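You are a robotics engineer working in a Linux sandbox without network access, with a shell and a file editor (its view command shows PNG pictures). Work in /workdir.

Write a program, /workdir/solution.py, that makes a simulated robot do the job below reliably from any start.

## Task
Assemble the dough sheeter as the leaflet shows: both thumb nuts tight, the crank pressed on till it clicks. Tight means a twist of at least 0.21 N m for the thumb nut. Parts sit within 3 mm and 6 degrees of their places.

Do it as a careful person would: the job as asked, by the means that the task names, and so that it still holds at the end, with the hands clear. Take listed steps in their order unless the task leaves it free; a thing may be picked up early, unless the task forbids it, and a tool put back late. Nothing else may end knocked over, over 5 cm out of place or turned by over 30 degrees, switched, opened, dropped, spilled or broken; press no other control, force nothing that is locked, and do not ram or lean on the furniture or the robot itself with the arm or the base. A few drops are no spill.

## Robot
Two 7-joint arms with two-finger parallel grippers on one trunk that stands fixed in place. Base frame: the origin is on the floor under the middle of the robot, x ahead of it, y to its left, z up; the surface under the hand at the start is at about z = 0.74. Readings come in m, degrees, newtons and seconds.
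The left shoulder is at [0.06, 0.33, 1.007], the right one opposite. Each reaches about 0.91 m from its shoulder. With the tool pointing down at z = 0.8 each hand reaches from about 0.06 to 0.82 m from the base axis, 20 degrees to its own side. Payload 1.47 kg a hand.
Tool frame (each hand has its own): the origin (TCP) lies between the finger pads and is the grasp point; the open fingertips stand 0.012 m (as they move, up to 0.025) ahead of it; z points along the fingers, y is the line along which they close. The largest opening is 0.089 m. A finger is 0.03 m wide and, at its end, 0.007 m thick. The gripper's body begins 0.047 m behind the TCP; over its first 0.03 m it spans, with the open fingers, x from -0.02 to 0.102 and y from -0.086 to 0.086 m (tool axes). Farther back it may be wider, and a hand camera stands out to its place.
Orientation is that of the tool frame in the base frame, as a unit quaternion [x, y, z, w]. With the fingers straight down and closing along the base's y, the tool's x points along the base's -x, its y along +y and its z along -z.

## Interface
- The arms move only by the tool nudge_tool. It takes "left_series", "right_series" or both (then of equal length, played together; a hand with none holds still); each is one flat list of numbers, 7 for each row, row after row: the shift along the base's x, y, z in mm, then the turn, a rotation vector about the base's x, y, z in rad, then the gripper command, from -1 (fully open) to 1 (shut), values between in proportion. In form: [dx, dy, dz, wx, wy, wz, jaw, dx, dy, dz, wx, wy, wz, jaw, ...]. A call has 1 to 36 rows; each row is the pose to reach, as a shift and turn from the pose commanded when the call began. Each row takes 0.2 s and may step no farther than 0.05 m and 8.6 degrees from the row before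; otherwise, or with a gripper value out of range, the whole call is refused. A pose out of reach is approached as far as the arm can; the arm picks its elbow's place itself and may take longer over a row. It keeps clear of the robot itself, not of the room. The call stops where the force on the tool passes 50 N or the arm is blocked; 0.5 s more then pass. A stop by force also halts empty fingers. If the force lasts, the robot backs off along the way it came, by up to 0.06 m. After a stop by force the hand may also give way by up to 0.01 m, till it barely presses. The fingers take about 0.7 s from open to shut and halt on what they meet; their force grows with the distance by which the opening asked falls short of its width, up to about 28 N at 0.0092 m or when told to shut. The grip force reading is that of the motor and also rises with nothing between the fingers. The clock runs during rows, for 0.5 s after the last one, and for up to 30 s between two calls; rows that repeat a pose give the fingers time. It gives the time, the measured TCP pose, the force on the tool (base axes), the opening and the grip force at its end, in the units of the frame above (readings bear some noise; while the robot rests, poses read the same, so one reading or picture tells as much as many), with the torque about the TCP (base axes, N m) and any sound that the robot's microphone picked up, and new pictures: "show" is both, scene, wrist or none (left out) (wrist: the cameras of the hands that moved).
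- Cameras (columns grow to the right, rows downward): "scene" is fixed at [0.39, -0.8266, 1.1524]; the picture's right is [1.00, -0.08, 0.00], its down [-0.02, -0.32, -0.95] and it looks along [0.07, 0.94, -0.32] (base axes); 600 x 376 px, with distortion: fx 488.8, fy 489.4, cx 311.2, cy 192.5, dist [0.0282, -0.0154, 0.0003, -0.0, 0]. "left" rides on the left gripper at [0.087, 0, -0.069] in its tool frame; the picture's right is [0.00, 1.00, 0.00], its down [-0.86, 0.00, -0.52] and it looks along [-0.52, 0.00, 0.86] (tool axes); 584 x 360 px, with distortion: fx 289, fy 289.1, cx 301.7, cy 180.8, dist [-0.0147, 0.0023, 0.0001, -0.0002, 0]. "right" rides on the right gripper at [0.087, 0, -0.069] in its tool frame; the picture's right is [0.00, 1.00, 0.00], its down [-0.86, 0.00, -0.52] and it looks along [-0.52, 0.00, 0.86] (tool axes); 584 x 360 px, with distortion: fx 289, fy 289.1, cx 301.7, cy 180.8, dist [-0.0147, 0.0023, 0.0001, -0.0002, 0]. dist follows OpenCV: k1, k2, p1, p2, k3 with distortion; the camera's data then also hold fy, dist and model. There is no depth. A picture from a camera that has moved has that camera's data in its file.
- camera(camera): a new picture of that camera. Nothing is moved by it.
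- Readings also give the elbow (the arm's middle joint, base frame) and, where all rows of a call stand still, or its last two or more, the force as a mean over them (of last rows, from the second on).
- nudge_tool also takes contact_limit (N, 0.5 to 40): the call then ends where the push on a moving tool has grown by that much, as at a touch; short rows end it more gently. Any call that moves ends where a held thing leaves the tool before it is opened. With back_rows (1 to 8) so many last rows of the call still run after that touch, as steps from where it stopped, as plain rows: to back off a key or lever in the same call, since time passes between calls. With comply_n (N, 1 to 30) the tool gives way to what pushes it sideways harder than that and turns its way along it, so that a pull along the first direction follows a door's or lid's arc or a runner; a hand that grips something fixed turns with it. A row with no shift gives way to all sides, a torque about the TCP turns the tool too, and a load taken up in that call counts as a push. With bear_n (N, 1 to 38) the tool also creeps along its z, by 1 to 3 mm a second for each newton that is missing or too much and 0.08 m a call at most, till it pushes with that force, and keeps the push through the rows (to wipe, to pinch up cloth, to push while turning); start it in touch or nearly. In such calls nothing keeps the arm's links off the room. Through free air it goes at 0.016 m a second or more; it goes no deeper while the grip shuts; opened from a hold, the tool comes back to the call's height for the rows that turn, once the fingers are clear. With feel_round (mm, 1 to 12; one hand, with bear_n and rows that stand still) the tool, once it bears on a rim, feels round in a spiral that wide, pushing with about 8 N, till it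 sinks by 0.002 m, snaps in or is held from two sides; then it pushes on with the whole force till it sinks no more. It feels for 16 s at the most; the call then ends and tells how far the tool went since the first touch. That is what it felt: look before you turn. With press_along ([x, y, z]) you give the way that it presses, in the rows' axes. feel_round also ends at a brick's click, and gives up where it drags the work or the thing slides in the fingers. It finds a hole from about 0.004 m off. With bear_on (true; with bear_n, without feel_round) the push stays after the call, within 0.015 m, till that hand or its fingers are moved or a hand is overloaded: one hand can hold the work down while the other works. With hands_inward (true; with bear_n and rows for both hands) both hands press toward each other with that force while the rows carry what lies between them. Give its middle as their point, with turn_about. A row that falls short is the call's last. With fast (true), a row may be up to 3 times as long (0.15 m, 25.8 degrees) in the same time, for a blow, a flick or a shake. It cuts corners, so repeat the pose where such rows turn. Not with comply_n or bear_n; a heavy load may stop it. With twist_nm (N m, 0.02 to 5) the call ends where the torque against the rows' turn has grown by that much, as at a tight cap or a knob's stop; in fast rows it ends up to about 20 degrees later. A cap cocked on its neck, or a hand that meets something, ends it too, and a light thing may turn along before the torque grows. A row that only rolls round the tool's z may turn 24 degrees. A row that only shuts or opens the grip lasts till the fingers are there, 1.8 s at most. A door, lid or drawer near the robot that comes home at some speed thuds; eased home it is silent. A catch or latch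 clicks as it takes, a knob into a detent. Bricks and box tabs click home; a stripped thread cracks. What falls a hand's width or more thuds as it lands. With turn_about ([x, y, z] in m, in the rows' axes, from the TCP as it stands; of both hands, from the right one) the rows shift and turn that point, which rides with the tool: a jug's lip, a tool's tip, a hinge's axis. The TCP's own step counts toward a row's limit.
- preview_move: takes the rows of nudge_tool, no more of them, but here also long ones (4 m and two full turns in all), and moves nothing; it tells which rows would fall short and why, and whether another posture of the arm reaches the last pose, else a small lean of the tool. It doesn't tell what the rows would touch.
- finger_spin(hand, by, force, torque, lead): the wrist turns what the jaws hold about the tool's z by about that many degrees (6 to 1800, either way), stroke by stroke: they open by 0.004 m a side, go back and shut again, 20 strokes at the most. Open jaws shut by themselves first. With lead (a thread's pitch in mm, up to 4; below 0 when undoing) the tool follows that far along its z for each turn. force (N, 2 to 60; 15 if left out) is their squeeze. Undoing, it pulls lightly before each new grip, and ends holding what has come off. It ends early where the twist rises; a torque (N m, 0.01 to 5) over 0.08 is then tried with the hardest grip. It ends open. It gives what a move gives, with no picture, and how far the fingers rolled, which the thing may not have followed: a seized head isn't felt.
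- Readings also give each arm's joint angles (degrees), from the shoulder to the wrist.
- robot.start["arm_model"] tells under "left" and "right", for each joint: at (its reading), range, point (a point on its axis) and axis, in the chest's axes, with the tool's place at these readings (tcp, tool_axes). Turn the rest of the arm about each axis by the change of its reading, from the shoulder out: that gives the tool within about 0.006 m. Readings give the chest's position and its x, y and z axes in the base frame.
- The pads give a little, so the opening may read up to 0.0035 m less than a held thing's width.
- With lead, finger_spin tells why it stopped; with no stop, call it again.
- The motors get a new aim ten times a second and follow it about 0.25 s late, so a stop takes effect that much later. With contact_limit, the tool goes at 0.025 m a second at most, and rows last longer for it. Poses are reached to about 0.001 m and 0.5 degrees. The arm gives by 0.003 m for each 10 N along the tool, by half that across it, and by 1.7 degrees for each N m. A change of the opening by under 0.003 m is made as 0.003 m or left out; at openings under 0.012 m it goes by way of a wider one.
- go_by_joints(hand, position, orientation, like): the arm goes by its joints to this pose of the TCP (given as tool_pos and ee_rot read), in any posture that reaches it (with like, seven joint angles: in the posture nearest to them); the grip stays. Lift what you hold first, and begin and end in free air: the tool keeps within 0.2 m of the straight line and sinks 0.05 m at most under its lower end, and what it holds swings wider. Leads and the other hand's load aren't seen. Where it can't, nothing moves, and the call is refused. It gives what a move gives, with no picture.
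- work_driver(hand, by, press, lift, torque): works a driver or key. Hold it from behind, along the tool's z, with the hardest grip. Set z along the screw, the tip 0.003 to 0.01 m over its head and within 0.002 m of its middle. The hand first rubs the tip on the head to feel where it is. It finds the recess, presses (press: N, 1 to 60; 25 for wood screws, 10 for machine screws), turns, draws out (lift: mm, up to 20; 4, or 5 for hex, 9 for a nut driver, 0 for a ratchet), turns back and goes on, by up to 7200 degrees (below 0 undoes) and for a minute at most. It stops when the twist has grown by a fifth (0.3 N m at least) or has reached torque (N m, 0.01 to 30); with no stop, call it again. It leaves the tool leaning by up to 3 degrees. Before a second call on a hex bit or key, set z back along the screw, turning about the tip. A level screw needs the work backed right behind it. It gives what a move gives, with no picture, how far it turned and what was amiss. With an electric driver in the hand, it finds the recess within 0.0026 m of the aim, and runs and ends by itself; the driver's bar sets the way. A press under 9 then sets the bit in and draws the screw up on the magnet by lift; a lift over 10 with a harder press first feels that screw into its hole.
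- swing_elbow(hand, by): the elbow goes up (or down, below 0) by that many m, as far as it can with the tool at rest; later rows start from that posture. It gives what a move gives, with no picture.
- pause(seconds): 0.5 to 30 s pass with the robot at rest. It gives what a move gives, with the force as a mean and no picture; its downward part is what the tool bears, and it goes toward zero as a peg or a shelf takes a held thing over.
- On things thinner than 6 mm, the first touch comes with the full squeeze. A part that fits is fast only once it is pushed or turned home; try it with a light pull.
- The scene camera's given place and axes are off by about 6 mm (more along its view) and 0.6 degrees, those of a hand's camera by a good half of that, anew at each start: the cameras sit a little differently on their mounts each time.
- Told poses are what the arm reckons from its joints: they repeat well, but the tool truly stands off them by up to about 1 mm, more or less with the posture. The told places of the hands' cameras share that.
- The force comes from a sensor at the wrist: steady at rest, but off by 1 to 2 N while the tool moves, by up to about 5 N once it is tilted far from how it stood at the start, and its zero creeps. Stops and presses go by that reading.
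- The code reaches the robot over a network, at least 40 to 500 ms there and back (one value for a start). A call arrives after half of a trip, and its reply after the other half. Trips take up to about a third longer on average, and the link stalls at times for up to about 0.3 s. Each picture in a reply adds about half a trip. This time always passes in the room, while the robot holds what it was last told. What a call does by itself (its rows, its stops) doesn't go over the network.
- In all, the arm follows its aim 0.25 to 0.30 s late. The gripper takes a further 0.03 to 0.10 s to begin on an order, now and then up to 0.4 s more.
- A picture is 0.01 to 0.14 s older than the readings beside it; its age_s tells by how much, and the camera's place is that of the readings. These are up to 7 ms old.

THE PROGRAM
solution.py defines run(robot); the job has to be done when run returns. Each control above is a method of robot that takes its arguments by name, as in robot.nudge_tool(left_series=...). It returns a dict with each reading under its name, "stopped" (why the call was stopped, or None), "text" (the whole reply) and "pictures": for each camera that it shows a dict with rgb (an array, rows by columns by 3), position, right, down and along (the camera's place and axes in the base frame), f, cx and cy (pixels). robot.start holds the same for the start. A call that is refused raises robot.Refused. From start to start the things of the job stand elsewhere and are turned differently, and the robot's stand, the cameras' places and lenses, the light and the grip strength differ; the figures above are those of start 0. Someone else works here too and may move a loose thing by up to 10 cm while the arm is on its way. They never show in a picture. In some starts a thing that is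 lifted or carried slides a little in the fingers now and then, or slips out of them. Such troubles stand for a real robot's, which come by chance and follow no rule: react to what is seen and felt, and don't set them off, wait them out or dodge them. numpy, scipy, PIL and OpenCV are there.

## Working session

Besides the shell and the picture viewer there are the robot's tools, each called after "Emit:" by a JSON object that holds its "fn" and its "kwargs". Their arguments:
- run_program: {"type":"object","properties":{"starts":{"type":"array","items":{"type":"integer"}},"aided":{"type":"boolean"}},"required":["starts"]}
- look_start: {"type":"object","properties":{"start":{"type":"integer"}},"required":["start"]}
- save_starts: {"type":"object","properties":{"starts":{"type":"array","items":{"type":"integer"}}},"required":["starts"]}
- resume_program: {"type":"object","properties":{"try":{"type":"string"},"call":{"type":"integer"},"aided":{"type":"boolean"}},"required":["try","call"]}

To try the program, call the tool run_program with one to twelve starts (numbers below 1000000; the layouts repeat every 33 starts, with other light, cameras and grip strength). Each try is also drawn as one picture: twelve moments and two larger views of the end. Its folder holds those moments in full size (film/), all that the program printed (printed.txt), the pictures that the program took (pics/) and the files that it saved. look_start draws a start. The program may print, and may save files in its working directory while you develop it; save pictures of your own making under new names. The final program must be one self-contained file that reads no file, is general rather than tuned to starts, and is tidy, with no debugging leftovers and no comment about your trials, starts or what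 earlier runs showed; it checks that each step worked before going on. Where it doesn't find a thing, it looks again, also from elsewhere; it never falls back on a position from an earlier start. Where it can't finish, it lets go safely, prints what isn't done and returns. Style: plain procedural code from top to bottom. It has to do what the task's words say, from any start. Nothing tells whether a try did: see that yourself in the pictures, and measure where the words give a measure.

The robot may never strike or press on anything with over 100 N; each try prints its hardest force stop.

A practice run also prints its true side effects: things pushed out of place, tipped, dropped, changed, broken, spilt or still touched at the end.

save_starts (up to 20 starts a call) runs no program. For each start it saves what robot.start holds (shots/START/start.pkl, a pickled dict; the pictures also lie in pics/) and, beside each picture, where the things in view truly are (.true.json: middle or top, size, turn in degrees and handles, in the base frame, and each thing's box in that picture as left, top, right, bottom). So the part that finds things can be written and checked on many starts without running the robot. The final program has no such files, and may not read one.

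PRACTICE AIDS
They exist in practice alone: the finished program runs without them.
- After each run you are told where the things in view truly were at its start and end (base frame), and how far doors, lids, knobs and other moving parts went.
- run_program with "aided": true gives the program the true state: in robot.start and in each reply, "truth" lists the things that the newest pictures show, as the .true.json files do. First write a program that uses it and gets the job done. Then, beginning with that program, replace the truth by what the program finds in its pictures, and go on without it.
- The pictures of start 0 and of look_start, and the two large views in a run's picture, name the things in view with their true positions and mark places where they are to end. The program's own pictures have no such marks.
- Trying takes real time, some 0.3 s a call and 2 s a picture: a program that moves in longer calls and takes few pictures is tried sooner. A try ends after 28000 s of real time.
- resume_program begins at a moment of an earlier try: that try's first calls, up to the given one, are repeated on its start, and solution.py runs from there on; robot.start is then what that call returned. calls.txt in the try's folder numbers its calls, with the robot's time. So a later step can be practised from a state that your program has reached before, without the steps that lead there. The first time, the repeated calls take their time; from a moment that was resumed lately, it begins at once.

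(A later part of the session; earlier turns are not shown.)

```bash
cd /workdir; cat dev/see.py
```

```text
from room import *

# ----------------------------------------------------------------------------------------------------------------
# Finding things in pictures, by their colours and edges
# ----------------------------------------------------------------------------------------------------------------

# Colours are told against the board's wood, as coolness, greenness and brightness: (share, middle, spread).
COLOUR_AXES = np.array([[-0.52, -0.33, 0.85], [-0.85, 1.37, -0.52], [0, 1, 0]], np.float32).T
COLOURS = {
    "wood": [(0.85, (0, 0, 0.02), (0.037, 0.015, 0.14)), (0.15, (-0.03, -0.014, -0.4), (0.08, 0.025, 0.35))],
    "green": [(0.85, (0.38, 0.175, 0.16), (0.025, 0.022, 0.16)), (0.15, (0.34, 0.18, -0.25), (0.045, 0.032, 0.3))],
    "blue": [(0.5, (0.97, 0.26, -0.36), (0.07, 0.05, 0.3)), (0.4, (0.74, 0.12, -0.35), (0.12, 0.06, 0.4)),
             (0.1, (1.17, 0.41, -0.93), (0.12, 0.09, 0.35))],
    "brass": [(0.4, (-1.17, 0.37, -0.83), (0.35, 0.14, 0.3)), (0.35, (-0.61, 0.22, -0.38), (0.14, 0.07, 0.3)),
              (0.25, (-0.3, 0.17, 0.1), (0.18, 0.07, 0.4))],
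    "dark": [(0.5, (0.4, 0.01, -0.8), (0.04, 0.025, 0.27)), (0.4, (0.16, -0.01, -1.4), (0.13, 0.045, 0.37)),
             (0.1, (0.37, 0.08, -1.3), (0.07, 0.07, 0.4))],
    "white": [(0.4, (0.37, 0.01, 0.4), (0.03, 0.015, 0.15)), (0.3, (0.3, 0.01, -0.05), (0.05, 0.025, 0.2)),
              (0.3, (0.2, 0.01, -0.3), (0.1, 0.035, 0.3))],
    "steel": [(0.4, (0.4, 0, 0.3), (0.03, 0.018, 0.25)), (0.25, (0.36, 0.03, -0.02), (0.025, 0.025, 0.13)),
              (0.15, (0.1, -0.01, -0.3), (0.11, 0.025, 0.2)), (0.2, (0.33, 0.05, -0.28), (0.06, 0.055, 0.3)),
              (0.03, (0.33, 0.03, -0.9), (0.04, 0.025, 0.35))],
    "flour": [(0.6, (0.02, 0.042, -0.24), (0.05, 0.023, 0.18)), (0.4, (0.15, 0.065, 0.1), (0.05, 0.03, 0.25))],
    "red": [(1.0, (-0.3, -0.8, -1.0), (0.2, 0.22, 0.35))],
    "print": [(0.7, (0.35, 0.0, 0.2), (0.05, 0.03, 0.3)), (0.3, (0.55, 0.08, -0.4), (0.25, 0.1, 0.5))],
}
TABLE_FRONT, SAMPLES = -228.0, (64, 200)
DIRECTIONS = np.array([(np.sqrt(1 - z * z) * np.cos(2.39996 * k), np.sqrt(1 - z * z) * np.sin(2.39996 * k), z)
                       for k, z in enumerate(np.linspace(-0.997, 0.997, 300))], np.float32)
chance = np.random.default_rng(0)


def guess_wood(pixels):
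    """The wood's colour under a camera's cast: one that abounds in a picture together with the table's green."""
    coolness, greenness = np.arange(-0.7, 0.25, 0.02), np.arange(-0.2, 0.42, 0.01)
    counts = cv2.GaussianBlur(np.histogram2d(pixels[:, 0], pixels[:, 1], (coolness, greenness))[0], (0, 0), 1.5)
    across, along = np.round(np.divide(COLOURS["green"][0][1][:2], (0.02, 0.01))).astype(int)
    both = counts[:-across, :-along] * counts[across:, along:]
    i, j = np.unravel_index(both.argmax(), both.shape)
    return np.array([coolness[i], greenness[j], 4.9])


def read_colours(view):
    """Adds to a view how well each pixel fits each colour."""
    features = np.log(view["image"] + 4) @ COLOUR_AXES
    some = features[::3, ::3].reshape(-1, 3)
    wood = world["wood", view["hand"]] if ("wood", view["hand"]) in world else guess_wood(some)
    for radius in (0.14, 0.1, 0.07):
        near = (np.hypot(some[:, 0] - wood[0], 2.5 * (some[:, 1] - wood[1])) < radius) & (some[:, 2] > 4.2)
        wood = np.median(some[near], axis=0) if near.sum() > 800 else wood
    world["wood", view["hand"]] = wood
    features = cv2.split(features - wood.astype(np.float32))
    view["likeness"] = {
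        colour: sum(np.float32(share / np.prod(widths)) * (1 + sum(
            ((f - np.float32(m)) / np.float32(w)) ** 2 for f, m, w in zip(features, middle, widths)) / 12) ** -7.5
            for share, middle, widths in blobs).astype(np.float16) for colour, blobs in COLOURS.items()}


def read_edges(view):
    """Adds to a view maps of its edges by their direction, widely and narrowly blurred."""
    gx, gy = (cv2.Sobel(view["image"], cv2.CV_32F, k, 1 - k, scale=0.125) for k in (1, 0))
    xx, yy, xy = (gx * gx).sum(axis=2), (gy * gy).sum(axis=2), (gx * gy).sum(axis=2)
    slope, angle = np.sqrt((xx + yy + np.hypot(xx - yy, 2 * xy)) / 2), np.arctan2(2 * xy, xx - yy) / 2
    across, pixels = np.dstack([np.cos(angle), np.sin(angle)]), all_pixels(view)
    peak = (slope >= sample(slope, pixels + across)) & (slope >= sample(slope, pixels - across))
    strength = peak * slope ** 2 / (slope ** 2 + (2 + 0.03 * view["image"].mean(axis=2)) ** 2)
    layers = [strength * np.sin(angle - np.float32(k * np.pi / 8)) ** 6 for k in range(8)]
    view["lines"] = [np.array([np.clip(cv2.GaussianBlur(layer, (0, 0), blur) * (620 * blur), 0, 255)
                               for layer in layers]).astype(np.uint8) for blur in (2.8, 1.1)]


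def all_pixels(view):
    return np.dstack(np.meshgrid(*(np.arange(n, dtype=np.float32) for n in view["image"].shape[1::-1])))


def paint_of(name, piece):
    return PAINT[name][min(piece, len(PAINT[name]) - 1)]


def scene(view, known, favour=3.0):
    """A view with what the known bodies make of it: their depth, and how well each pixel does without a new thing.

    favour tells how much they are preferred where a new thing would have the same colour.
    """
    if "lines" not in view:
        read_colours(view)
        read_edges(view)
    pixels, likeness = all_pixels(view), {colour: np.float32(fits) for colour, fits in view["likeness"].items()}
    depth, expected = np.full(pixels.shape[:2], 3000, np.float32), np.zeros(pixels.shape[:2], np.float32)
    for shape, T in known:
        back = inverse(T)
        eye = apply(back, view["eye"][:3, 3])
        for k, (piece, planes) in enumerate(zip(shape["pieces"], np.split(shape["planes"], shape["starts"][1:]))):
            corners, z = project(view, apply(T, piece))
            low, high = (np.clip(v, 0, pixels.shape[1::-1]).astype(int)
                         for v in (corners.min(axis=0), corners.max(axis=0) + 2))
            cells = np.s_[low[1]:high[1], low[0]:high[0]]
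            if z.max() > 20 and (high > low).all():
                ways = rays(view, pixels[cells]).reshape(-1, 3) @ T[:3, :3]
                hit = np.concatenate([ray_hits({"planes": planes, "starts": [0]}, eye, eye + ways[first:first + 8000])
                                      for first in range(0, len(ways), 8000)]).reshape(depth[cells].shape)
                nearer = hit < depth[cells]
                depth[cells][nearer] = hit[nearer]
                expected[cells][nearer] = likeness[paint_of(shape["name"], k)][cells][nearer]
    low, high = (apply(inverse(world["frame"]), on_level(view, pixels, TABLE + z))[..., 0] - TABLE_FRONT
                 if "frame" in world else np.ones_like(depth) for z in (0, 45))
    otherwise = (0.5 * (likeness["wood"] + likeness["green"]) + 0.03 * sum(likeness.values()) + 0.2
                 + (low < 0) * likeness["dark"] + favour * cv2.dilate(expected, np.ones((2, 2))))
    return view | {"depth": np.where(view["covered"], 0, depth), "otherwise": otherwise, "known": known,
                   "blind": view["covered"] | (np.maximum(low, high) < -25), "gloom": low < 0}


def evidence(seen, colour):
    """For each pixel of a scene, from -127 to 127: does it show something new in this colour?

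    Beyond the table's front edge the pixels tell nothing, nor for dark things in the gloom just past it.
    """
    if colour not in seen:
        odds = np.log((np.float32(seen["likeness"][colour]) + 0.01) / seen["otherwise"])
        blind = seen["blind"] | (seen["gloom"] & (colour == "dark"))
        seen[colour] = np.where(blind, 0, 127 * np.tanh(odds / 2.5)).round().astype(np.int8)
    return seen[colour]


@functools.cache
def templates(name, count):
    """For each direction of view: points on the shape's visible faces and edges, and the area and length of these."""
    shape, colours, draw = SHAPES[name], sorted(set(PAINT[name])), np.random.default_rng(0)
    centre, edges, rows = middle_of(name), shape["edges"], []
    for way in DIRECTIONS:
        eye, side = centre + way * max(300, 2.5 * shape["radius"]), swing(Z, way)
        outline = (shape["corners"] - centre) @ side[:, :2]
        low, size = 1.1 * outline.min(axis=0), 1.1 * np.ptp(outline, axis=0)
        aims = centre + (low + size * (np.arange(4 * count)[:, None] * (0.7548777, 0.5698403) % 1)) @ side[:, :2].T
        shares = ray_hits(shape, eye, aims)
        hits = np.flatnonzero(np.isfinite(shares.min(axis=1)))
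        faces = np.resize(hits, count)
        facing = np.einsum("nk,nfk->nf", eye - edges[:, 0], edges[:, 2:]) > 0
        index = np.flatnonzero(np.where(shape["rounded"], facing[:, 0] != facing[:, 1], True))
        index = index[ray_hits(shape, eye, edges[index, 0]).min(axis=1) >= 1]
        worth = np.linalg.norm(np.cross(edges[index, 1], way), axis=1)
        worth *= np.where(facing[index, 0] != facing[index, 1], 1, 0.6)
        rims = index[np.searchsorted(np.cumsum(worth), (np.arange(count) + draw.random()) / count * worth.sum())]
        rows.append((np.vstack([eye + (aims[faces] - eye) * shares[faces].min(axis=1)[:, None], edges[rims, 0],
                                edges[rims, 0] + edges[rims, 1]]),
                     [colours.index(paint_of(name, k)) for k in shares[faces].argmin(axis=1)],
                     size.prod() * len(hits) / (4 * count), worth.sum() * shape["step"]))
    points, paints, areas, lengths = (np.array(column) for column in zip(*rows))
    return points.astype(np.float32), paints, areas, lengths, colours


def judge(name, poses, scenes, sharp=1, paint=1.0):
    """How well a shape at each pose explains the scenes, and the most that it could earn with what is in sight."""
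    count = SAMPLES[sharp]
    points, paints, areas, lengths, colours = templates(name, count)
    earned, possible = np.zeros(len(poses)), np.zeros(len(poses))
    for seen in scenes:
        local = (inverse(seen["eye"]) @ poses).astype(np.float32)
        way = -np.einsum("nij,ni->nj", local[:, :3, :3], local[:, :3, :3] @ middle_of(name) + local[:, :3, 3])
        k = (way.astype(np.float32) @ DIRECTIONS.T).argmax(axis=1)
        x, y, z = (local[:, :3, :3] @ points[k].transpose(0, 2, 1) + local[:, :3, 3:]).transpose(1, 0, 2)
        K, (height, width) = seen["K"].astype(np.float32), seen["depth"].shape
        u, v = (a / np.maximum(z, 1) * K[i, i] + (K[i, 2] + 0.5) for i, a in enumerate((x, y)))
        faces, rims, tips = (np.s_[:, n * count:(n + 1) * count] for n in range(3))
        turn = np.rint(np.arctan2(v[tips] - v[rims], u[tips] - u[rims]) * (8 / np.pi)).astype(np.int32) % 8
        u, v, z = (a[:, :2 * count] for a in (u, v, z))
        cell = np.clip(v, 0, height - 1).astype(np.int32) * width + np.clip(u, 0, width - 1).astype(np.int32)
        shown = (u > 2) & (u < width - 2) & (v > 2) & (v < height - 2) & (z < seen["depth"].ravel()[cell] + 5)
        colour = sum(evidence(seen, c).ravel()[cell[faces]] * (paints[k] == n)
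                     for n, c in enumerate(colours)) / np.float32(127)
        line = seen["lines"][sharp].ravel()[turn * (width * height) + cell[rims]] / np.float32(255)
        nearness = np.sqrt(300 / np.maximum(z[:, 0], 100)) / count
        area, length = nearness * areas[k] * paint / 7, nearness * lengths[k]
        earned += area * (colour * shown[faces]).sum(axis=1) + length * ((line - 0.25) * shown[rims]).sum(axis=1)
        possible += area * (shown[faces] & (colour != 0)).sum(axis=1) + 0.75 * length * shown[rims].sum(axis=1)
    return earned, possible


def ground(points):
    """The height of the table, the board or the frame's foot under the points."""
    if "frame" not in world:
        return np.full(points.shape[:-1], TABLE + BOARD_THICK + 3)
    x, y, _ = np.moveaxis(apply(inverse(world["frame"]), points), -1, 0)
    return board_level() + np.where((abs(x + 25) > 152) | (abs(y) > 417), -BOARD_THICK,
                                    np.where((abs(x) < 81) & (abs(y) < 104), 13.8, 0))


def settled(name, poses, flat):
    """The poses, with the flat ones put down on the ground and the others kept from sinking into it."""
    if name == "frame" and not flat.any():
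        return poses
    corners = SHAPES[name]["corners"]
    corners = apply_each(poses, corners[::1 + len(corners) // 40])
    gap = (corners[..., 2] - ground(corners)).min(axis=1)
    poses = poses.copy()
    poses[:, 2, 3] -= np.where(flat, gap, np.minimum(gap + 2, 0))
    return poses


def jiggled(poses, centre, twists):
    turns = Rotation.from_rotvec(twists[:, 3:]).as_matrix() @ poses[:, :3, :3]
    moved = poses.copy()
    moved[:, :3, :3] = turns
    moved[:, :3, 3] += twists[:, :3] + (poses[:, :3, :3] - turns) @ centre
    return moved


def climb(name, poses, flat, scenes, stages):
    """Improves many guesses at once by small random changes, keeping fewer of them from stage to stage."""
    centre, size = middle_of(name), min(SHAPES[name]["radius"], 70)
    for count, step, sharp in stages:
        merit = judge(name, poses, scenes, sharp)[0]
        order = np.argsort(-merit * np.where(flat, 1.03, 1))
        order = order[np.argsort(np.where(flat[order], np.cumsum(flat[order]), np.cumsum(~flat[order])))][:count]
        poses, flat, merit = poses[order], flat[order], merit[order]
        tries = max(3, 240 // len(poses))
        for _ in range(4):
            level = np.repeat(flat, tries)
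            twists = chance.normal(size=(len(level), 6)) * (chance.random((len(level), 6)) < 0.6) * step
            twists[:, 3:] *= 1.5 / size
            twists[level, 3:5] = 0
            new = settled(name, jiggled(np.repeat(poses, tries, axis=0), centre, twists), level)
            gains = judge(name, new, scenes, sharp)[0].reshape(-1, tries)
            better = gains.max(axis=1) > merit
            poses[better] = new[(np.arange(len(poses)) * tries + gains.argmax(axis=1))[better]]
            merit = np.maximum(merit, gains.max(axis=1))
    return poses, flat, merit


def guesses(name, seed, count):
    """Poses round a point: lying flat on one of the shape's sides, or leaning any way."""
    rests = np.array([swing(down, -Z) for down in RESTS[name]])[chance.integers(len(RESTS[name]), size=count)]
    flat = (np.arange(count) % 2 == 0) | (name == "frame")
    lean = chance.normal(size=(count, 3)) * (~flat * chance.choice((0.02, 0.2, 0.5), count))[:, None]
    turns = (Rotation.from_rotvec(np.outer(chance.random(count) * 2 * np.pi, Z))
             * Rotation.from_rotvec(lean)).as_matrix() @ rests
    key = SHAPES[name]["pieces"][-1].mean(axis=0) if name == "crank handle" else middle_of(name)
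    poses = np.tile(np.eye(4), (count, 1, 1))
    poses[:, :3, :3] = turns
    poses[:, :3, 3] = seed - turns @ key + chance.normal(size=(count, 3)) * (*[SHAPES[name]["radius"] / 7] * 2, 4)
    return settled(name, poses, flat), flat


def polished(name, T, flat, scenes):
    belief = spread((3, 3, 1), (0.2, 0.2, 8)) if flat else spread(3, 6)
    return fit(SHAPES[name], T, scenes, (3, 2.5, 2, 2, 1.5, 1.5), belief, scenes[0]["known"])


def search(name, seed, scenes, thorough=False):
    """The best pose for a shape near a point, what it earns, and which share that is of what it could."""
    size = np.sqrt(SHAPES[name]["radius"] / 25)
    stages = [(240, 4 * size, 0), (160, 2.5, 0)] if thorough else [(90, 4 * size, 0)]
    poses, flat, merit = climb(name, *guesses(name, seed, 4000 if thorough else 1500), scenes,
                               stages + [(40, 2.5 * size, 0), (20, 1.5, 0), (12, 1, 1)])
    best = [np.where(flat == kind, merit, -1e6).argmax() for kind in np.unique(flat)]
    poses = np.array([poses[k] @ T for k in best for T in [np.eye(4), *LOOKALIKES.get(name, ())]])
    flat = np.repeat(flat[best], len(poses) // len(best))
    if not flat.all():
        poses, flat = np.concatenate([poses, poses[flat]]), np.r_[flat, ~flat[flat]]
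    poses, flat, merit = climb(name, settled(name, poses, flat), flat, scenes,
                               [(len(poses), 2.5, 0), (len(poses), 1.2, 1), (6, 0.6, 1)])
    poses, on_edges = zip(*[polished(name, T, level, scenes) for T, level in zip(poses, flat)])
    earned, possible = judge(name, np.array(poses), scenes)
    k = (earned * np.where(flat, 1.04, 1)).argmax()
    return {"name": name, "pose": poses[k], "flat": flat[k], "merit": earned[k],
            "share": min(earned[k] / (possible[k] + 30), 1.5 * on_edges[k])}


def seeds(name, scenes, middle, reach, heights):
    """Points in a square at which the scenes agree that there is a patch in the shape's colour, the clearest first."""
    narrowest = min(np.ptp(SHAPES[name]["corners"], axis=0)[:2])
    size = {"crank handle": 16, "frame": 130}.get(name, narrowest)
    colours = PAINT[name][-1:] if name == "crank handle" else set(PAINT[name])
    x, y = (np.arange(middle[k] - reach[k], middle[k] + reach[k], 4.0) for k in (0, 1))
    grid = np.stack(np.meshgrid(x, y, [0.0], indexing="ij"), axis=-1)[:, :, 0]
    grid[..., 2] = ground(grid)
    layers = []
    for height in heights:
        total, count = np.zeros(grid.shape[:2], np.float32), np.zeros(grid.shape[:2], np.float32)
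        for seen in scenes:
            pixels, depth = project(seen, grid + Z * height)
            shown = in_picture(seen, pixels) & (depth < sample(seen["depth"], pixels))
            value = sample(np.max([evidence(seen, colour) for colour in colours], axis=0) / np.float32(127), pixels)
            total, count = total + shown * value, count + shown * abs(value)
        layers.append(cv2.GaussianBlur(total / (count + 0.7), (0, 0), size / 14))
    best, height = np.max(layers, axis=0), np.array(heights)[np.argmax(layers, axis=0)]
    peaks = (best > 0.05) & (best == cv2.dilate(best, np.ones((2 * int(size / 5) + 1,) * 2)))
    return (grid + Z * height[..., None])[peaks][np.argsort(-best[peaks])]


def showing(scenes, point, most=4):
    """The scenes that show a point best."""
    def clearness(seen):
        pixels, depth = project(seen, point + box((-10, 10), (-10, 10), (0, 10))[None])
        return (in_picture(seen, pixels) & (depth < sample(seen["depth"], pixels) + 10)).mean() / depth.mean()
    return sorted([seen for seen in scenes if clearness(seen) > 0], key=clearness, reverse=True)[:most]


def overlap(a, b):
    shares = []
    for outer, inner in ((a, b), (b, a)):
        points = apply(inverse(outer["pose"]) @ inner["pose"], SHAPES[inner["name"]]["edges"][:, 0])
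        shares.append((depth_outside(SHAPES[outer["name"]], points) < 2).mean())
    return max(shares)


def find(views, names, middle, reach, heights=(12, 25, 45)):
    """Looks for parts in a rectangle round a point, the big ones first, and adds those it finds to the things."""
    names, found = list(names), []
    for big, enough, spare in ((True, 0.45, 2), (True, 0.33, 4), (False, 0.45, 2), (False, 0.28, 5)):
        wanted = sorted({name for name in names if (SHAPES[name]["radius"] > 50) == big})
        scenes = [scene(view, bodies()) for view in views if wanted]
        finds = [search(name, seed, showing(scenes, seed)) for name in wanted
                 for seed in seeds(name, scenes, middle, reach, heights)[:names.count(name) + spare]]
        for thing in finds:
            thing["share"] -= 0.1 * sum(name == thing["name"] and np.linalg.norm(place - thing["pose"][:3, 3]) < 50
                                        for name, place in world["misses"])
        for thing in sorted(finds, key=lambda f: -f["merit"] * f["share"]):
            if (thing["name"] in names and thing["share"] > enough and all(overlap(thing, f) < 0.1 for f in found)
                    and abs(thing["pose"][1, 3] - world["frame"][1, 3]) < WALL_Y):
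                names.remove(thing["name"])
                found.append(thing | {"state": "loose"})
                things.append(found[-1])
    return found


def doubt(name, T, poses):
    """What poses lose in share for being far from T; things sink more readily than they move sideways."""
    shift = apply_each(poses, middle_of(name)[None])[:, 0] - apply(T, middle_of(name))
    turn = np.linalg.norm(poses[:, :3, :3] - T[:3, :3], axis=(1, 2))
    return 0.09 * np.tanh(np.linalg.norm(shift * (0.22, 0.22, 0.06), axis=1)) + 0.12 * np.tanh(4 * turn)


def refind(name, T, scenes, wide, narrow, axes=np.eye(3)):
    """Finds a shape again near a pose, and the share of it that the scenes bear out.

    wide and narrow tell how far off it may be and how far it likely is, in mm along the axes and degrees round them.
    """
    turn, shape, known = np.kron(np.eye(2), axes), SHAPES[name], scenes[0]["known"]
    scale, belief = np.r_[wide[:3], np.radians(wide[3:])], turn @ spread(narrow[:3], narrow[3:]) @ turn.T
    starts = [T, fit(shape, T, scenes, (12, 10, 8, 6), belief / 4, known)[0]]
    for paint in (1.0, 0.25, 0.05):
        poses, most = T[None], judge(name, T[None], scenes, 0, paint)[1] + 30
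        for count, shrink, sharp in ((1200, 1, 0), (500, 0.3, 0), (300, 0.12, 1), (200, 0.05, 1)):
            twists = chance.normal(size=(count, 6)) * (chance.random((count, 6)) < 0.55) * scale * shrink @ turn.T
            parents = poses[chance.integers(len(poses), size=count)]
            poses = np.concatenate([poses, jiggled(parents, middle_of(name), twists)])
            poses = poses[np.argsort(doubt(name, T, poses) - judge(name, poses, scenes, sharp, paint)[0] / most)[:10]]
        starts.append(poses[0])
    fits = [fit(shape, start, scenes, (4, 3, 3, 2, 2, 1.5, 1.5), belief, known) for start in starts]
    poses, on_edges = (np.array(column) for column in zip(*fits))
    earned, possible = judge(name, poses, scenes, 1, 0.5)
    shares = (earned / (possible.max() + 30) + on_edges) / 2
    k = (shares - doubt(name, T, poses)).argmax()
    return poses[k], shares[k]
```

```bash
cd /workdir; cat dev/plan.py dev/find.py; cat dev/build.py
```

```text
from see import *

# ----------------------------------------------------------------------------------------------------------------
# Choosing a hand and a grip, and where to set a part down when it cannot go to its seat in one move
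# ----------------------------------------------------------------------------------------------------------------


def pinch(axis, width, xs, ys, zs, sideways=9):
    """Two opposite faces that the fingers can close on, given by the patch midway between them."""
    return {"axis": axis, "width": width, "sideways": sideways,
            "patch": np.unique(box(*(np.linspace(*ends, 11) for ends in (xs, ys, zs))), axis=0)}


def bearing_pinches(height):
    xs, ys, zs, flat = (-17, 17), (-11.5, 11.5), (-height / 2, height / 2), (0, 0)
    return [pinch(Y, 23, xs, flat, zs), pinch(X, 34, flat, ys, zs, 5), pinch(Z, height, xs, ys, flat)]


# A part is mounted by its first pinch; the others serve to turn it over.
PINCHES = {
    "bottom bearing": bearing_pinches(18), "middle bearing": bearing_pinches(40), "top bearing": bearing_pinches(25),
    "white roller": [pinch(X, 36, (0, 0), (-55, 55), (-5, 5), 24)],
    "steel roller": [pinch(X, 36, (0, 0), (-55, 55), (-5, 5), 24)],
    "feed plate": [pinch(Y, 4, (-34, 34), (57.75, 57.75), (4.3, 21.3), 14)],
    "top bridge": [pinch(X, 46, (0, 0), (-65, 65), (0, BRIDGE_THICK), 16)],
    "thumb nut": [pinch(Y, 27.2, (-1, 1), (0, 0), (-3.2, 8), 13)],
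    "flour duster": [pinch(Y, 37, (-4, 4), (0, 0), (-12, 23.7))],
    "crank handle": [pinch(Y, 10.2, (-6.3, 6.3), (-17.4, -17.4), (-43, -12), 1),
                     pinch(Z, 22, (-4, 4), (-66, -26), (-55, -55), 6)],
}
ROUND = {"white roller": Y, "steel roller": Y, "thumb nut": Z, "flour duster": Z}
# The turns that leave a part as it is.
SYMMETRIES = {name: [np.eye(3), rot(Z, 180)] for name in PINCHES} | {
    name: [rot(axis, angle) for angle in range(0, 360, 15)] for name, axis in ROUND.items()} | {
    "middle bearing": [np.eye(3), rot(X, 180), rot(Y, 180), rot(Z, 180)], "crank handle": [np.eye(3)]}
# How far before its seat a part is last looked at, and from how near on the seat guides it home.
LEADS = {"bottom bearing": (93, 45), "middle bearing": (75, 40), "top bearing": (35, 12), "white roller": (80, 4),
         "steel roller": (40, 4), "feed plate": (26, 6), "top bridge": (32, 5), "thumb nut": (20, 4.5),
         "flour duster": (22, 6), "crank handle": (26, 6)}
# From how high a part may slide down into its seat, where the hand has no room to take it all the way.
SLIDES = {"bottom bearing": 45, "middle bearing": 40, "top bearing": 10, "thumb nut": 3, "feed plate": 3}
# How much wider than a part the fingers open, and how far they step away from the bridge as they leave the crank.
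GAP, SIDESTEP = 9.0, 3.0


@functools.cache
def grips(name):
    """All ways to hold a part: the tool's poses in the part's axes, the widths, costs, and which will do to mount."""
    shape, found = SHAPES[name], []
    for number, faces in enumerate(PINCHES[name]):
        axis, patch, width = faces["axis"], faces["patch"], faces["width"]
        ways = [rot(axis, angle) @ (X if axis[2] else -Z) for angle in range(0, 360, 15)]
        tools = np.array([pose(patch.mean(axis=0), np.c_[np.cross(y, z), y, z]) @ pose((x, 0, depth - fingertip(width)))
                          for z in ways for y in (axis, -axis) for depth in np.arange(-12, 19, 2.0)
                          for x in np.linspace(-1, 1, 7 if name == "thumb nut" else 5) * faces["sideways"]])
        on_pad = np.einsum("nij,npi->npj", tools[:, :3, :3], patch - tools[:, None, :3, 3]) - Z * fingertip(width)
        covered = np.clip(np.min([PAD_HALF - abs(on_pad[..., 0]), -on_pad[..., 2], on_pad[..., 2] + PAD_LENGTH],
                                 axis=0) / 3, 0, 1)
        share = covered.sum(axis=1) / covered.sum(axis=1).max()
        lever = np.linalg.norm(covered @ patch / (covered.sum(axis=1)[:, None] + 1e-6) - patch.mean(axis=0), axis=1)
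        cost = 3 * (1 - share) ** 2 + lever / 40 + abs(on_pad[..., 0].mean(axis=1)) / 40 + 0.3 * (number > 0)
        good = np.flatnonzero(share > 0.25)
        hand = np.vstack([finger_points(round(width + 2)), finger_points(round(width + GAP)), BODY_POINTS]) + 2 * Z
        for k in good:
            points = apply(tools[k], hand)
            boxed = (points > shape["corners"].min(axis=0)) & (points < shape["corners"].max(axis=0))
            points = points[boxed.all(axis=1)]
            if not len(points) or depth_outside(shape, points).min() > 0:
                found.append((tools[k], width, cost[k], number == 0))
    return dict(zip(("pose", "width", "cost", "mounts"), (np.array(column) for column in zip(*found))))


def some(table, index):
    return {key: column[index] for key, column in table.items()}


def equivalents(name, T):
    """The poses in which a part fills the same space as at T."""
    axis = T[:3, :3] @ ROUND.get(name, 0 * Z)
    if np.linalg.norm(axis[:2]) > 0.1:
        T = pose(T[:3, 3], swing(T[:3, :3] @ PINCHES[name][0]["axis"], np.cross(Z, axis)) @ T[:3, :3])
        T = T if T[:3, :3] @ ROUND[name] @ axis > 0 else T @ pose(turn=rot(PINCHES[name][0]["axis"], 180))
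    return np.array([T @ pose(turn=turn) for turn in SYMMETRIES[name]])


def way_in(name):
    """The direction from a part's seat back along the way it comes."""
    return world["frame"][:3, :3] @ (-Y if name == "crank handle" else Z)


def seat_poses(name, seat):
    if name == "crank handle":
        return np.array([world["frame"] @ seat @ pose(turn=rot(Y, angle)) for angle in range(-120, 121, 15)])
    return equivalents(name, world["frame"] @ seat)


def options(held, poses, maps, most_tilt, most_lift=0, hands=HANDS, approach=None):
    """For each hand, each of a part's poses and each grip: what it costs to have the hand there, and its pose."""
    tools = (poses[:, None] @ held["pose"]).reshape(-1, 4, 4)
    widths, tilts = np.tile(held["width"], len(poses)), np.degrees(np.arccos(np.clip(-tools[:, 2, 2], -1, 1)))
    cost = np.full(len(tools), np.inf)
    for width in np.unique(widths):
        k = np.flatnonzero((widths == width) & (tilts < most_tilt) & (abs(tools[:, 2, 1]) < 0.55))
        lifts = lifts_needed(maps, tools[k], (width, width + GAP), most_lift)
        costs = lifts / (3 + most_lift / 1.5) + (1.3, 0.3, 0)
        cost[k] = costs.min(axis=1) + 1.8 * tilts[k] / most_tilt + 2 * abs(tools[k, 2, 1])
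        tools[k, 2, 3] += np.nan_to_num(lifts[np.arange(len(k)), costs.argmin(axis=1)], posinf=0)
    k, costs = np.flatnonzero(np.isfinite(cost)), np.full((len(HANDS), len(tools)), np.inf)
    for hand in hands if len(k) else ():
        ease = reach(hand, tools[k])[1]
        costs[HANDS.index(hand), k] = np.where(ease > 6, cost[k] + np.maximum(0, 35 - ease) / 15, np.inf)
        if approach is not None:
            costs[HANDS.index(hand), k] += np.clip(12 - postures(hand, pose(approach) @ tools[k])[1], 0, 15) / 6
    return costs.reshape(len(HANDS), len(poses), -1), tools.reshape(len(poses), -1, 4, 4)


def pick_options(name, T, maps, failed=()):
    """For each hand and grip: the least cost of picking a part up that way, and the part's pose that goes with it."""
    poses = equivalents(name, T)
    costs, tools = options(grips(name), poses, maps, 63)
    for tool in failed:
        costs += 2 * ((abs(tools[..., :3, :3] - tool[:3, :3]).max(axis=(2, 3)) < 0.4)
                      & (np.linalg.norm(tools[..., :3, 3] - tool[:3, 3], axis=2) < 15))
    return costs.min(axis=1) + grips(name)["cost"], poses[costs.argmin(axis=1)]


def mount_options(name, seat, held, maps, hands=HANDS, leeway=0):
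    if name == "crank handle":
        hands, seat = set(hands) & {"right"}, shifted(seat, -SIDESTEP * Y)
    return options(held, seat_poses(name, seat), maps, 34 + 2 * leeway, SLIDES.get(name, 0) + leeway, hands,
                   way_in(name) * (LEADS[name][0] + 25))


def resting(name, down):
    """A part's pose with that side down, above the origin and standing on its level."""
    turn = swing(down, -Z)
    return pose(-turn @ middle_of(name) * (1, 1, 0) - Z * (SHAPES[name]["corners"] @ turn[2]).min(), turn)


def rest_options(name, picks):
    """The ways in which a part, picked up at these costs, can be set down in the open: the most upright first."""
    held, found = grips(name), []
    for down in RESTS[name] + [X, -X] * (name == "feed plate"):
        T = resting(name, down)
        tools = T @ held["pose"]
        tilts = np.degrees(np.arccos(np.clip(-tools[:, 2, 2], -1, 1)))
        lowest = np.array([(hand_cloud((round(width), round(width + GAP)))[0] @ tool[2, :3]).min() + tool[2, 3]
                           for tool, width in zip(tools, held["width"])])
        costs = picks + np.where((tilts < 63) & (lowest > -3.5) & (abs(tools[:, 2, 1]) < 0.1),
                                 tilts / 60 + np.maximum(0, 1.2 - lowest) / 3, np.inf)
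        upright = max((T[:3, :3] @ turn)[2, 2] for turn in SYMMETRIES[name]) if name != "crank handle" else 1
        for hand, cost in zip(HANDS, costs):
            best = np.argsort(cost)[:8]
            if np.isfinite(cost[best[0]]):
                found.append((round(1 - upright), cost[best[0]], hand, T, best[np.isfinite(cost[best])]))
    return sorted(found, key=lambda option: option[:2])


def in_the_way(places, margin):
    """Whether places (frame's axes) lie under the feed plates or in the swing of the crank."""
    x, y = abs(places[..., 0]) - margin, places[..., 1]
    return ((x < 108) & (abs(y) < 100 + margin)) | ((x < 70) & (y < 0) & (y > -185 - margin))


def open_room(maps):
    """A map of the distance to the nearest thing on the board; within things, less the distance to the open."""
    free = np.uint8(maps[0] < board_level() + 2)
    return cv2.distanceTransform(free, cv2.DIST_L2, 5) - cv2.distanceTransform(1 - free, cv2.DIST_L2, 5)


def free_spots(name, maps):
    """Open places on the board, well apart from each other, with how near each is to things or the edge."""
    grid = np.array([(x, y, 0) for x in range(-140, 91, 10) for y in range(-380, 381, 10)], float)
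    radius = np.linalg.norm(SHAPES[name]["corners"] - middle_of(name), axis=1).max()
    grid = grid[~in_the_way(grid, radius + 5)]
    spots = apply(world["frame"], grid)
    room = height_at(open_room(maps), spots) - radius
    crowded = np.maximum(0, 60 - room) / 40 + np.maximum(0, TABLE_FRONT + 150 - grid[:, 0]) / 60
    found = []
    for k in np.argsort(crowded + 0.15 * chance.random(len(room))):
        if room[k] > 8 and len(found) < 12 and all(np.linalg.norm(spots[k] - spot) > 70 for spot, _ in found):
            found.append((spots[k], crowded[k]))
    return found


def stagings(name, picks, maps):
    """A few good moves that set a part down in the open, as upright as can be."""
    spots, found = free_spots(name, maps), []
    for lean, _, hand, T, index in rest_options(name, picks) if spots else ():
        if len(found) >= 6 and lean > found[-1]["lean"]:
            break
        poses = np.array([pose(spot, rot(Z, yaw)) @ T for spot, _ in spots for yaw in range(0, 360, 30)])
        side = HANDS.index(hand)
        costs = options(some(grips(name), index), poses, maps, 63, 5, [hand])[0][side] + picks[side, index]
        costs += (np.repeat([crowded for _, crowded in spots], 12) + 0.3 * chance.random(len(poses)))[:, None]
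        for _ in range(4):
            p, g = np.unravel_index(costs.argmin(), costs.shape)
            if np.isfinite(costs[p, g]):
                found.append({"hand": hand, "grip": index[g], "spot": poses[p], "cost": costs[p, g], "lean": lean})
            costs[p // 12 * 12:p // 12 * 12 + 12] += 1
            costs[p % 12::12] += 1.5
            costs[p] = np.inf
    return sorted(found, key=lambda move: (move["lean"], move["cost"]))[:8]


def plan(thing, seat):
    """The next move for a loose thing on its way to a seat (or just into the open, with no seat); or None."""
    name, maps = thing["name"], relief(bodies(thing))
    held, mounts = grips(name), np.full((len(HANDS), len(grips(name)["cost"])), np.inf)
    if seat is not None:
        mounts[:, held["mounts"]] = mount_options(name, seat, some(held, held["mounts"]), maps)[0].min(axis=1)
    picks, poses = pick_options(name, thing["pose"], maps, thing.get("failed", ()))
    picks[HANDS.index(world["turn"])] -= 0.4
    side, grip = np.unravel_index((picks + mounts).argmin(), picks.shape)
    best = {"hand": HANDS[side], "grip": grip, "spot": None, "cost": (picks + mounts).min()}
    for move in stagings(name, picks, maps) if best["cost"] > 8 else ():
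        if move["cost"] + 3 < best["cost"]:
            after = pick_options(name, move["spot"], maps)[0]
            rest = (after + mounts).min()
            if not np.isfinite(rest):
                rest = min([20 + 10 * lean + cost for lean, cost, *_ in rest_options(name, after)], default=80)
            if move["cost"] + 2 + rest < best["cost"]:
                best = move | {"cost": move["cost"] + 2 + rest}
    if not np.isfinite(best["cost"]):
        return None
    return best | {"pose": poses[HANDS.index(best["hand"]), best["grip"]], "grip": some(held, best["grip"])}


def plan_drag(thing):
    """A hand, its pose with shut fingers on top of a thing, and a shift that takes the thing to more room; or None."""
    shape, known, shut = SHAPES[thing["name"]], bodies(thing), {"pose": np.eye(4)[None], "width": np.zeros(1)}
    maps, tops = relief(known), relief([(shape, thing["pose"])])[0]
    inner = cv2.erode(tops, np.ones((5, 5)))
    cells = chance.choice(np.argwhere(inner > tops.min()), 16)
    turns = [rot(Z, yaw) @ rot(Y, tilt) @ DOWN for yaw in range(0, 360, 30) for tilt in (-40, -20, 0, 20, 40)]
    on_tip = [pose(turn=turn) @ pose((PAD_HALF * round(1.5 * turn[2, 0]), 0, -fingertip(0))) for turn in turns]
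    tools = np.array([pose((*(cell + MAP_CORNER), tops[tuple(cell)])) @ tool for cell in cells for tool in on_tip])
    costs, tools = options(shut, tools, relief(bodies()), 63, 8)
    costs = costs[..., 0] + np.repeat((tops - inner)[tuple(cells.T)].clip(0, 6) / 3, len(turns))
    k = np.argsort(costs.min(axis=0))[:60]
    room = open_room(maps)
    points, best, least = apply(thing["pose"], shape["edges"][::5, 0]), None, np.inf
    for way in (length * rot(Z, angle) @ X for angle in range(0, 360, 20) for length in (25, 55)):
        swept = np.vstack([points + share * way for share in (0.15, 0.4, 0.7, 1)])
        blocked = np.any([depth_outside(body, apply(inverse(T), swept)) < -2 for body, T in known], axis=0).mean()
        on_board = ground(centre_of(thing) + 1.3 * way) > board_level() - 1
        total = (costs[:, k] + 60 * blocked + 3 * (not on_board) + chance.random()
                 - height_at(room, points + way).clip(-50, 50).mean() / 6)
        for share in (0.5, 1):
            total += options(shut, pose(share * way) @ tools[k, 0], maps, 63, 2)[0][..., 0] / 4
        if total.min() < least:
            side, n = np.unravel_index(total.argmin(), total.shape)
            best, least = (HANDS[side], tools[k[n], 0], way), total.min()
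    return best
from plan import *

# ----------------------------------------------------------------------------------------------------------------
# Looking round
# ----------------------------------------------------------------------------------------------------------------

KIT = ["white roller", "steel roller", "top bridge", "crank handle", "flour duster"] + 2 * [
    "bottom bearing", "middle bearing", "top bearing", "feed plate", "thumb nut"]
# Points to look at on a hand's own side of the frame (x, y), for a first look round and for a wider one.
ROUNDS = ([(60, 200), (60, 400), (-110, 380), (-110, 170)],
          [(-150, 20), (160, 60), (170, 300), (60, 520), (-140, 520), (-30, 280), (0, 60)])
# How far the rollers, and the crank with them, can slide along their axes.
END_PLAY = 3.0


def loose(name=None):
    return [thing for thing in things if thing["state"] == "loose" and name in (None, thing["name"])]


def missing():
    names = list(KIT)
    for thing in things:
        names.remove(thing["name"])
    return names


def hands_for(point):
    """Both hands, the one nearer to a point first."""
    return sorted(HANDS, key=lambda hand: np.linalg.norm(point - arms[hand]["points"][0]))


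def find_leaflet(views):
    """Tries the leaflet in all places on the table behind the board."""
    scenes = [scene(view, [body for body in bodies() if body[0]["name"] != "leaflet"]) for view in views]
    poses = world["frame"] @ [pose((x, y, -BOARD_THICK), rot(Z, yaw)) for x in range(140, 421, 14)
                              for y in range(-300, 301, 20) for yaw in range(-40, 41, 5)]
    poses = climb("leaflet", poses, np.ones(len(poses), bool), scenes, [(60, 4, 0), (30, 2, 0), (12, 1, 1)])[0]
    poses = np.array([polished("leaflet", T, True, scenes)[0] for T in poses])
    earned, possible = judge("leaflet", poses, scenes)
    if (earned / (possible + 30))[earned.argmax()] > 0.33:
        world["leaflet"] = poses[earned.argmax()]


def find_frame():
    """Looks at the table from high up, from further places if need be, till the frame shows."""
    views = []
    for x, y, pitch in ((430, 230, 15), (400, 200, 35), (330, 260, 0)):
        for hand in HANDS[::-1]:
            target = np.array((x, y * SIDES[hand], 1230)) + 500 * rot(Y, pitch) @ -Z * (-1, 1, 1)
            if travel(hand, looking_at(target, 180, -pitch, 500), rest=2):
                views.append(look(hand))
        scenes = [scene(view, bodies()) for view in views]
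        finds = [search("frame", seed, showing(scenes, seed))
                 for seed in seeds("frame", scenes, (550, 0), (350, 450), (30,))[:3]]
        found = max((found for found in finds if found["share"] > 0.33), key=lambda f: f["merit"], default=None)
        if found:
            world["frame"] = found["pose"] @ pose(turn=rot(Z, 180 * (found["pose"][0, 0] < 0)))
            world["wall"] = world["frame"][1, 3] + WALL_Y
            find_leaflet(views)
            return True
    return False


def circle_frame(hand, distance, pitches):
    take_turn(hand)
    views = []
    for pitch in pitches:
        views += filter(None, [look_at(hand, apply(world["frame"], 50 * Z), distance, pitch, views)])
    return views


def calibration_views(hand):
    """Looks at the frame from three sides, and learns from that how the hand's camera sits."""
    for attempt in range(3):
        arms[hand]["mount"] = np.eye(4)
        views = circle_frame(hand, 260 + 25 * attempt, (10, 40, 40))
        sightings = [refind("frame", world["frame"], [scene(view, [])], (10, 10, 8, 0.5, 0.5, 2), (5, 5, 5, 2, 2, 2))[0]
                     for view in views]
        if len(views) > 1:
            frame, slip = calibrate(hand, views, sightings)
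            if slip < 0.8:
                return views, frame
    return views, world["frame"]


def look_round(hand, spots, pitch=15):
    take_turn(hand)
    return list(filter(None, (look_at(hand, apply(world["frame"], (x, y * SIDES[hand], 0)), 330, pitch)
                              for x, y in spots)))


def survey():
    """Finds the frame, the leaflet and the parts."""
    if not find_frame():
        return False
    views, frames = [], []
    for hand in HANDS[::-1]:
        near, world["frame"] = calibration_views(hand)
        views, frames = views + near + look_round(hand, ROUNDS[0]), frames + [world["frame"]]
    world["frame"] = twisted(frames[0], twist_between(*frames) / 2)
    find_leaflet(views)
    find(views, missing(), apply(world["frame"], (-10, 0, 0)), (230, 520))
    return True


def landmarks():
    """The bodies by which to tell where the frame is, with their seats: itself, and the bridge once that is on."""
    return [("frame", np.eye(4))] + [(thing["name"], thing["seat"]) for thing in things
                                     if thing["name"] == "top bridge" and thing["state"] == "mounted"]


def follow_frame():
    """After a bump: finds the frame anew from high up, and takes what lies on the board to have gone with it."""
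    views, before, share = circle_frame(world["turn"], 330, (15, 35, 45)), world["frame"], 0
    name, seat = landmarks()[-1]
    riders = [thing for thing in loose() if ground(centre_of(thing)) > board_level() - 1]
    for reach in (35, 15, 5) if views else ():
        known = [body for body in bodies(*loose()) if body[0]["name"] != name and reach < 10]
        T, share = refind(name, world["frame"] @ seat, [scene(view, known) for view in views],
                          (reach, reach, 0, 0, 0, reach / 8), (4, 4, 0.5, 0.1, 0.1, 1.5))
        world["frame"] = twisted(before, twist_between(before, T @ inverse(seat)) * (1, 1, 0, 0, 0, 1))
    world.update(frame=world["frame"] if share > 0.33 else before, bumped=False)
    for thing in riders:
        thing["pose"] = world["frame"] @ inverse(before) @ thing["pose"]


def in_full_sight(view, thing):
    pixels = project(view, apply(thing["pose"], SHAPES[thing["name"]]["corners"]))[0]
    return (in_picture(view, pixels).all() and not view["covered"][tuple(pixels.astype(int).T[::-1])].any()
            and hidden(view["eye"][:3, 3], core_of(thing), bodies(thing)).mean() < 0.2)


def drop_stale(views, *left_out):
    """Forgets the loose things that the views show to be gone from their places."""
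    scenes = [scene(view, bodies(*loose())) for view in views]
    for thing in loose():
        verdicts = [judge(thing["name"], thing["pose"][None], [seen], 0)
                    for seen in scenes if in_full_sight(seen, thing)]
        shares = [earned[0] / possible[0] for earned, possible in verdicts if possible[0] > 60]
        if shares and max(shares) < 0.03 and not any(thing is other for other in left_out):
            lose(thing)


def lose(thing):
    """Forgets a thing. If it had been seen where it now doesn't show, such a sight counts for less from now on."""
    things[:] = [other for other in things if other is not thing]
    world["last seen", thing["name"]] = centre_of(thing)
    if thing["share"] > 0:
        world["misses"].append((thing["name"], thing["pose"][:3, 3]))


def hunt(name):
    """Looks for a part that isn't where it was last known to be: near there first, then all over the table."""
    last = world.pop(("last seen", name), None)
    if last is not None:
        hand, views = hands_for(last)[0], []
        take_turn(hand)
        for _ in range(2):
            views += filter(None, [look_at(hand, np.r_[last[:2], board_level()], 330, 25, views)])
        drop_stale(views)
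        find(views, missing(), last, (240, 240))
    for spots, pitch in ((ROUNDS[0], 15), (None, 45), (ROUNDS[1], 15), (ROUNDS[0] + ROUNDS[1], 40)):
        for hand in sorted(HANDS, key=lambda hand: hand != world["turn"]):
            if name in missing() and spots:
                views = look_round(hand, spots, pitch)
                drop_stale(views)
                find(views, missing(), apply(world["frame"], (20, 290 * SIDES[hand], 0)), (260, 370))
            elif name in missing():
                views = circle_frame(hand, 280, (15, pitch, pitch))
                find(views, missing(), world["frame"][:3, 3], (130, 150), (12, 35, 60, 85, 110, 135))
    return name not in missing()


def inspect(thing):
    """Takes a close look at a loose thing, and tells whether it was there."""
    name, centre, views = thing["name"], centre_of(thing), []
    distance, found = 190 if SHAPES[name]["radius"] < 50 else 250, {"share": 0}
    seed = apply(thing["pose"], SHAPES[name]["pieces"][-1].mean(axis=0)) if name == "crank handle" else centre
    near, far = hands_for(centre)
    for count in (2, 1):
        hand = near if views or count == 2 else far
        take_turn(hand)
        for _ in range(count):
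            views += filter(None, [look_at(hand, centre, distance, 30, views, thing)])
        if not views:
            continue
        scenes = [scene(view, bodies(thing)) for view in views]
        found = search(name, seed, scenes, True)
        T, share = refind(name, thing["pose"], scenes, (3, 3, 3, 5, 5, 5), (2, 2, 2, 4, 4, 4))
        if judge(name, T[None], scenes)[0][0] > 1.1 * found["merit"]:
            found.update(pose=T, share=share)
        if found["share"] > 0.38:
            break
    there = found["share"] > 0.3
    if there:
        thing.update(found)
    else:
        lose(thing)
    drop_stale(views, thing)
    find(views, missing(), centre, (160, 160))
    return there


def frame_in(view):
    """The frame's pose as a view shows it, or else the bridge on it. Where the board has slid, that is noted."""
    arm, narrow = arms[view["hand"]], (1.2, 1.2, 1, 0.15, 0.15, 0.3)
    held = [(SHAPES[arm["held"]["name"]], view["tool"] @ arm["in hand"])] if arm["held"] else []
    for (name, seat), enough in zip(landmarks(), (250, 90)):
        known = held + [body for body in bodies() if body[0]["name"] != name]
        if len(seen_edges(view, SHAPES[name], world["frame"] @ seat, known)) >= enough:
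            T, share = refind(name, world["frame"] @ seat, [scene(view, known)], (6, 10, 0, 0, 0, 1.2), narrow)
            if share > 0.33:
                slide = twist_between(world["frame"], T @ inverse(seat)) * (1, 1, 0, 0, 0, 1)
                world["frame"] = twisted(world["frame"], slide * np.clip(np.linalg.norm(slide[:2]) / 2.5, 0.15, 1))
                return T @ inverse(seat)
    known = held + [body for body in bodies() if body[0]["name"] != "frame"]
    return fit(SHAPES["frame"], world["frame"], [view], (3, 2, 1.5, 1.5), spread(narrow[:3], narrow[3:]), known)[0]


def see_in_hand(view):
    """Corrects where the held part sits between the fingers; tells whether it showed."""
    arm = arms[view["hand"]]
    T, share = refind(arm["held"]["name"], view["tool"] @ arm["in hand"], [scene(view, bodies(), 0.7)],
                      (6, 0, 8, 0, 13, 0), (1.2, 0.5, 1.5, 0.7, 3, 0.7), view["tool"][:3, :3])
    if share > 0.24:
        arm["in hand"] = inverse(view["tool"]) @ T
    return share > 0.24


def see_in_seat(hand, thing, seat):
    """Where a part that was let go at a seat now is, in the frame's axes; None if it doesn't show there."""
    name, views, seen, before = thing["name"], [], None, thing["pose"]
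    wide = {"crank handle": (2, 6, 2, 2, 40, 2)}.get(name, (3, 3, 14, 6, 6, 5))
    narrow = {"crank handle": (0.7, 2, 0.7, 1, 10, 1)}.get(name, (1, 1, 2, 1.5, 1.5, 1.5))
    take_turn(hand)
    for _ in range(3):
        thing["pose"] = world["frame"] @ seat
        view = look_at(hand, centre_of(thing), 180 if SHAPES[name]["radius"] < 50 else 240, 45, views, thing)
        if view:
            shown = frame_in(view)
            view["eye"] = world["frame"] @ inverse(shown) @ view["eye"]
            views.append(view)
            scenes = [scene(view, bodies(thing), 0.7) for view in views]
            T, share = refind(name, world["frame"] @ seat, scenes, wide, narrow)
            seen = inverse(world["frame"]) @ T if share > 0.26 else None
            if share > 0.36 and sits(name, seen, seat):
                break
    thing["pose"] = before if seen is None else world["frame"] @ seen
    return seen


def sits(name, T, seat):
    """Whether a part at pose T (frame's axes) is in a seat; a nut may be anywhere on its stud's thread."""
    if T is None:
        return False
    off = T[:3, 3] - seat[:3, 3]
    if name == "thumb nut":
        off[2] = T[2, 3] - np.clip(T[2, 3], NUT_DOWN, NUT_ON_STUD + 1)
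    if name == "crank handle":
        off[1] -= np.clip(off[1], -END_PLAY, 0)
    axes = [Y] if name == "crank handle" else [ROUND[name]] if name in ROUND else [X, Z]
    return np.linalg.norm(off) < 2.6 and all((T[:3, :3] @ axis) @ axis > np.cos(np.radians(5)) for axis in axes)
import sys,re
out=[]
for f in sys.argv[1:]:
    s=open(f'/workdir/dev/{f}.py').read()
    s=re.sub(r'^from (geo|parts|arm|fit|room|see|plan|find|job|dbg) import \*\n','',s,flags=re.M)
    out.append(s.strip('\n'))
open('/workdir/solution.py','w').write('\n\n\n'.join(out)+'\n')
```

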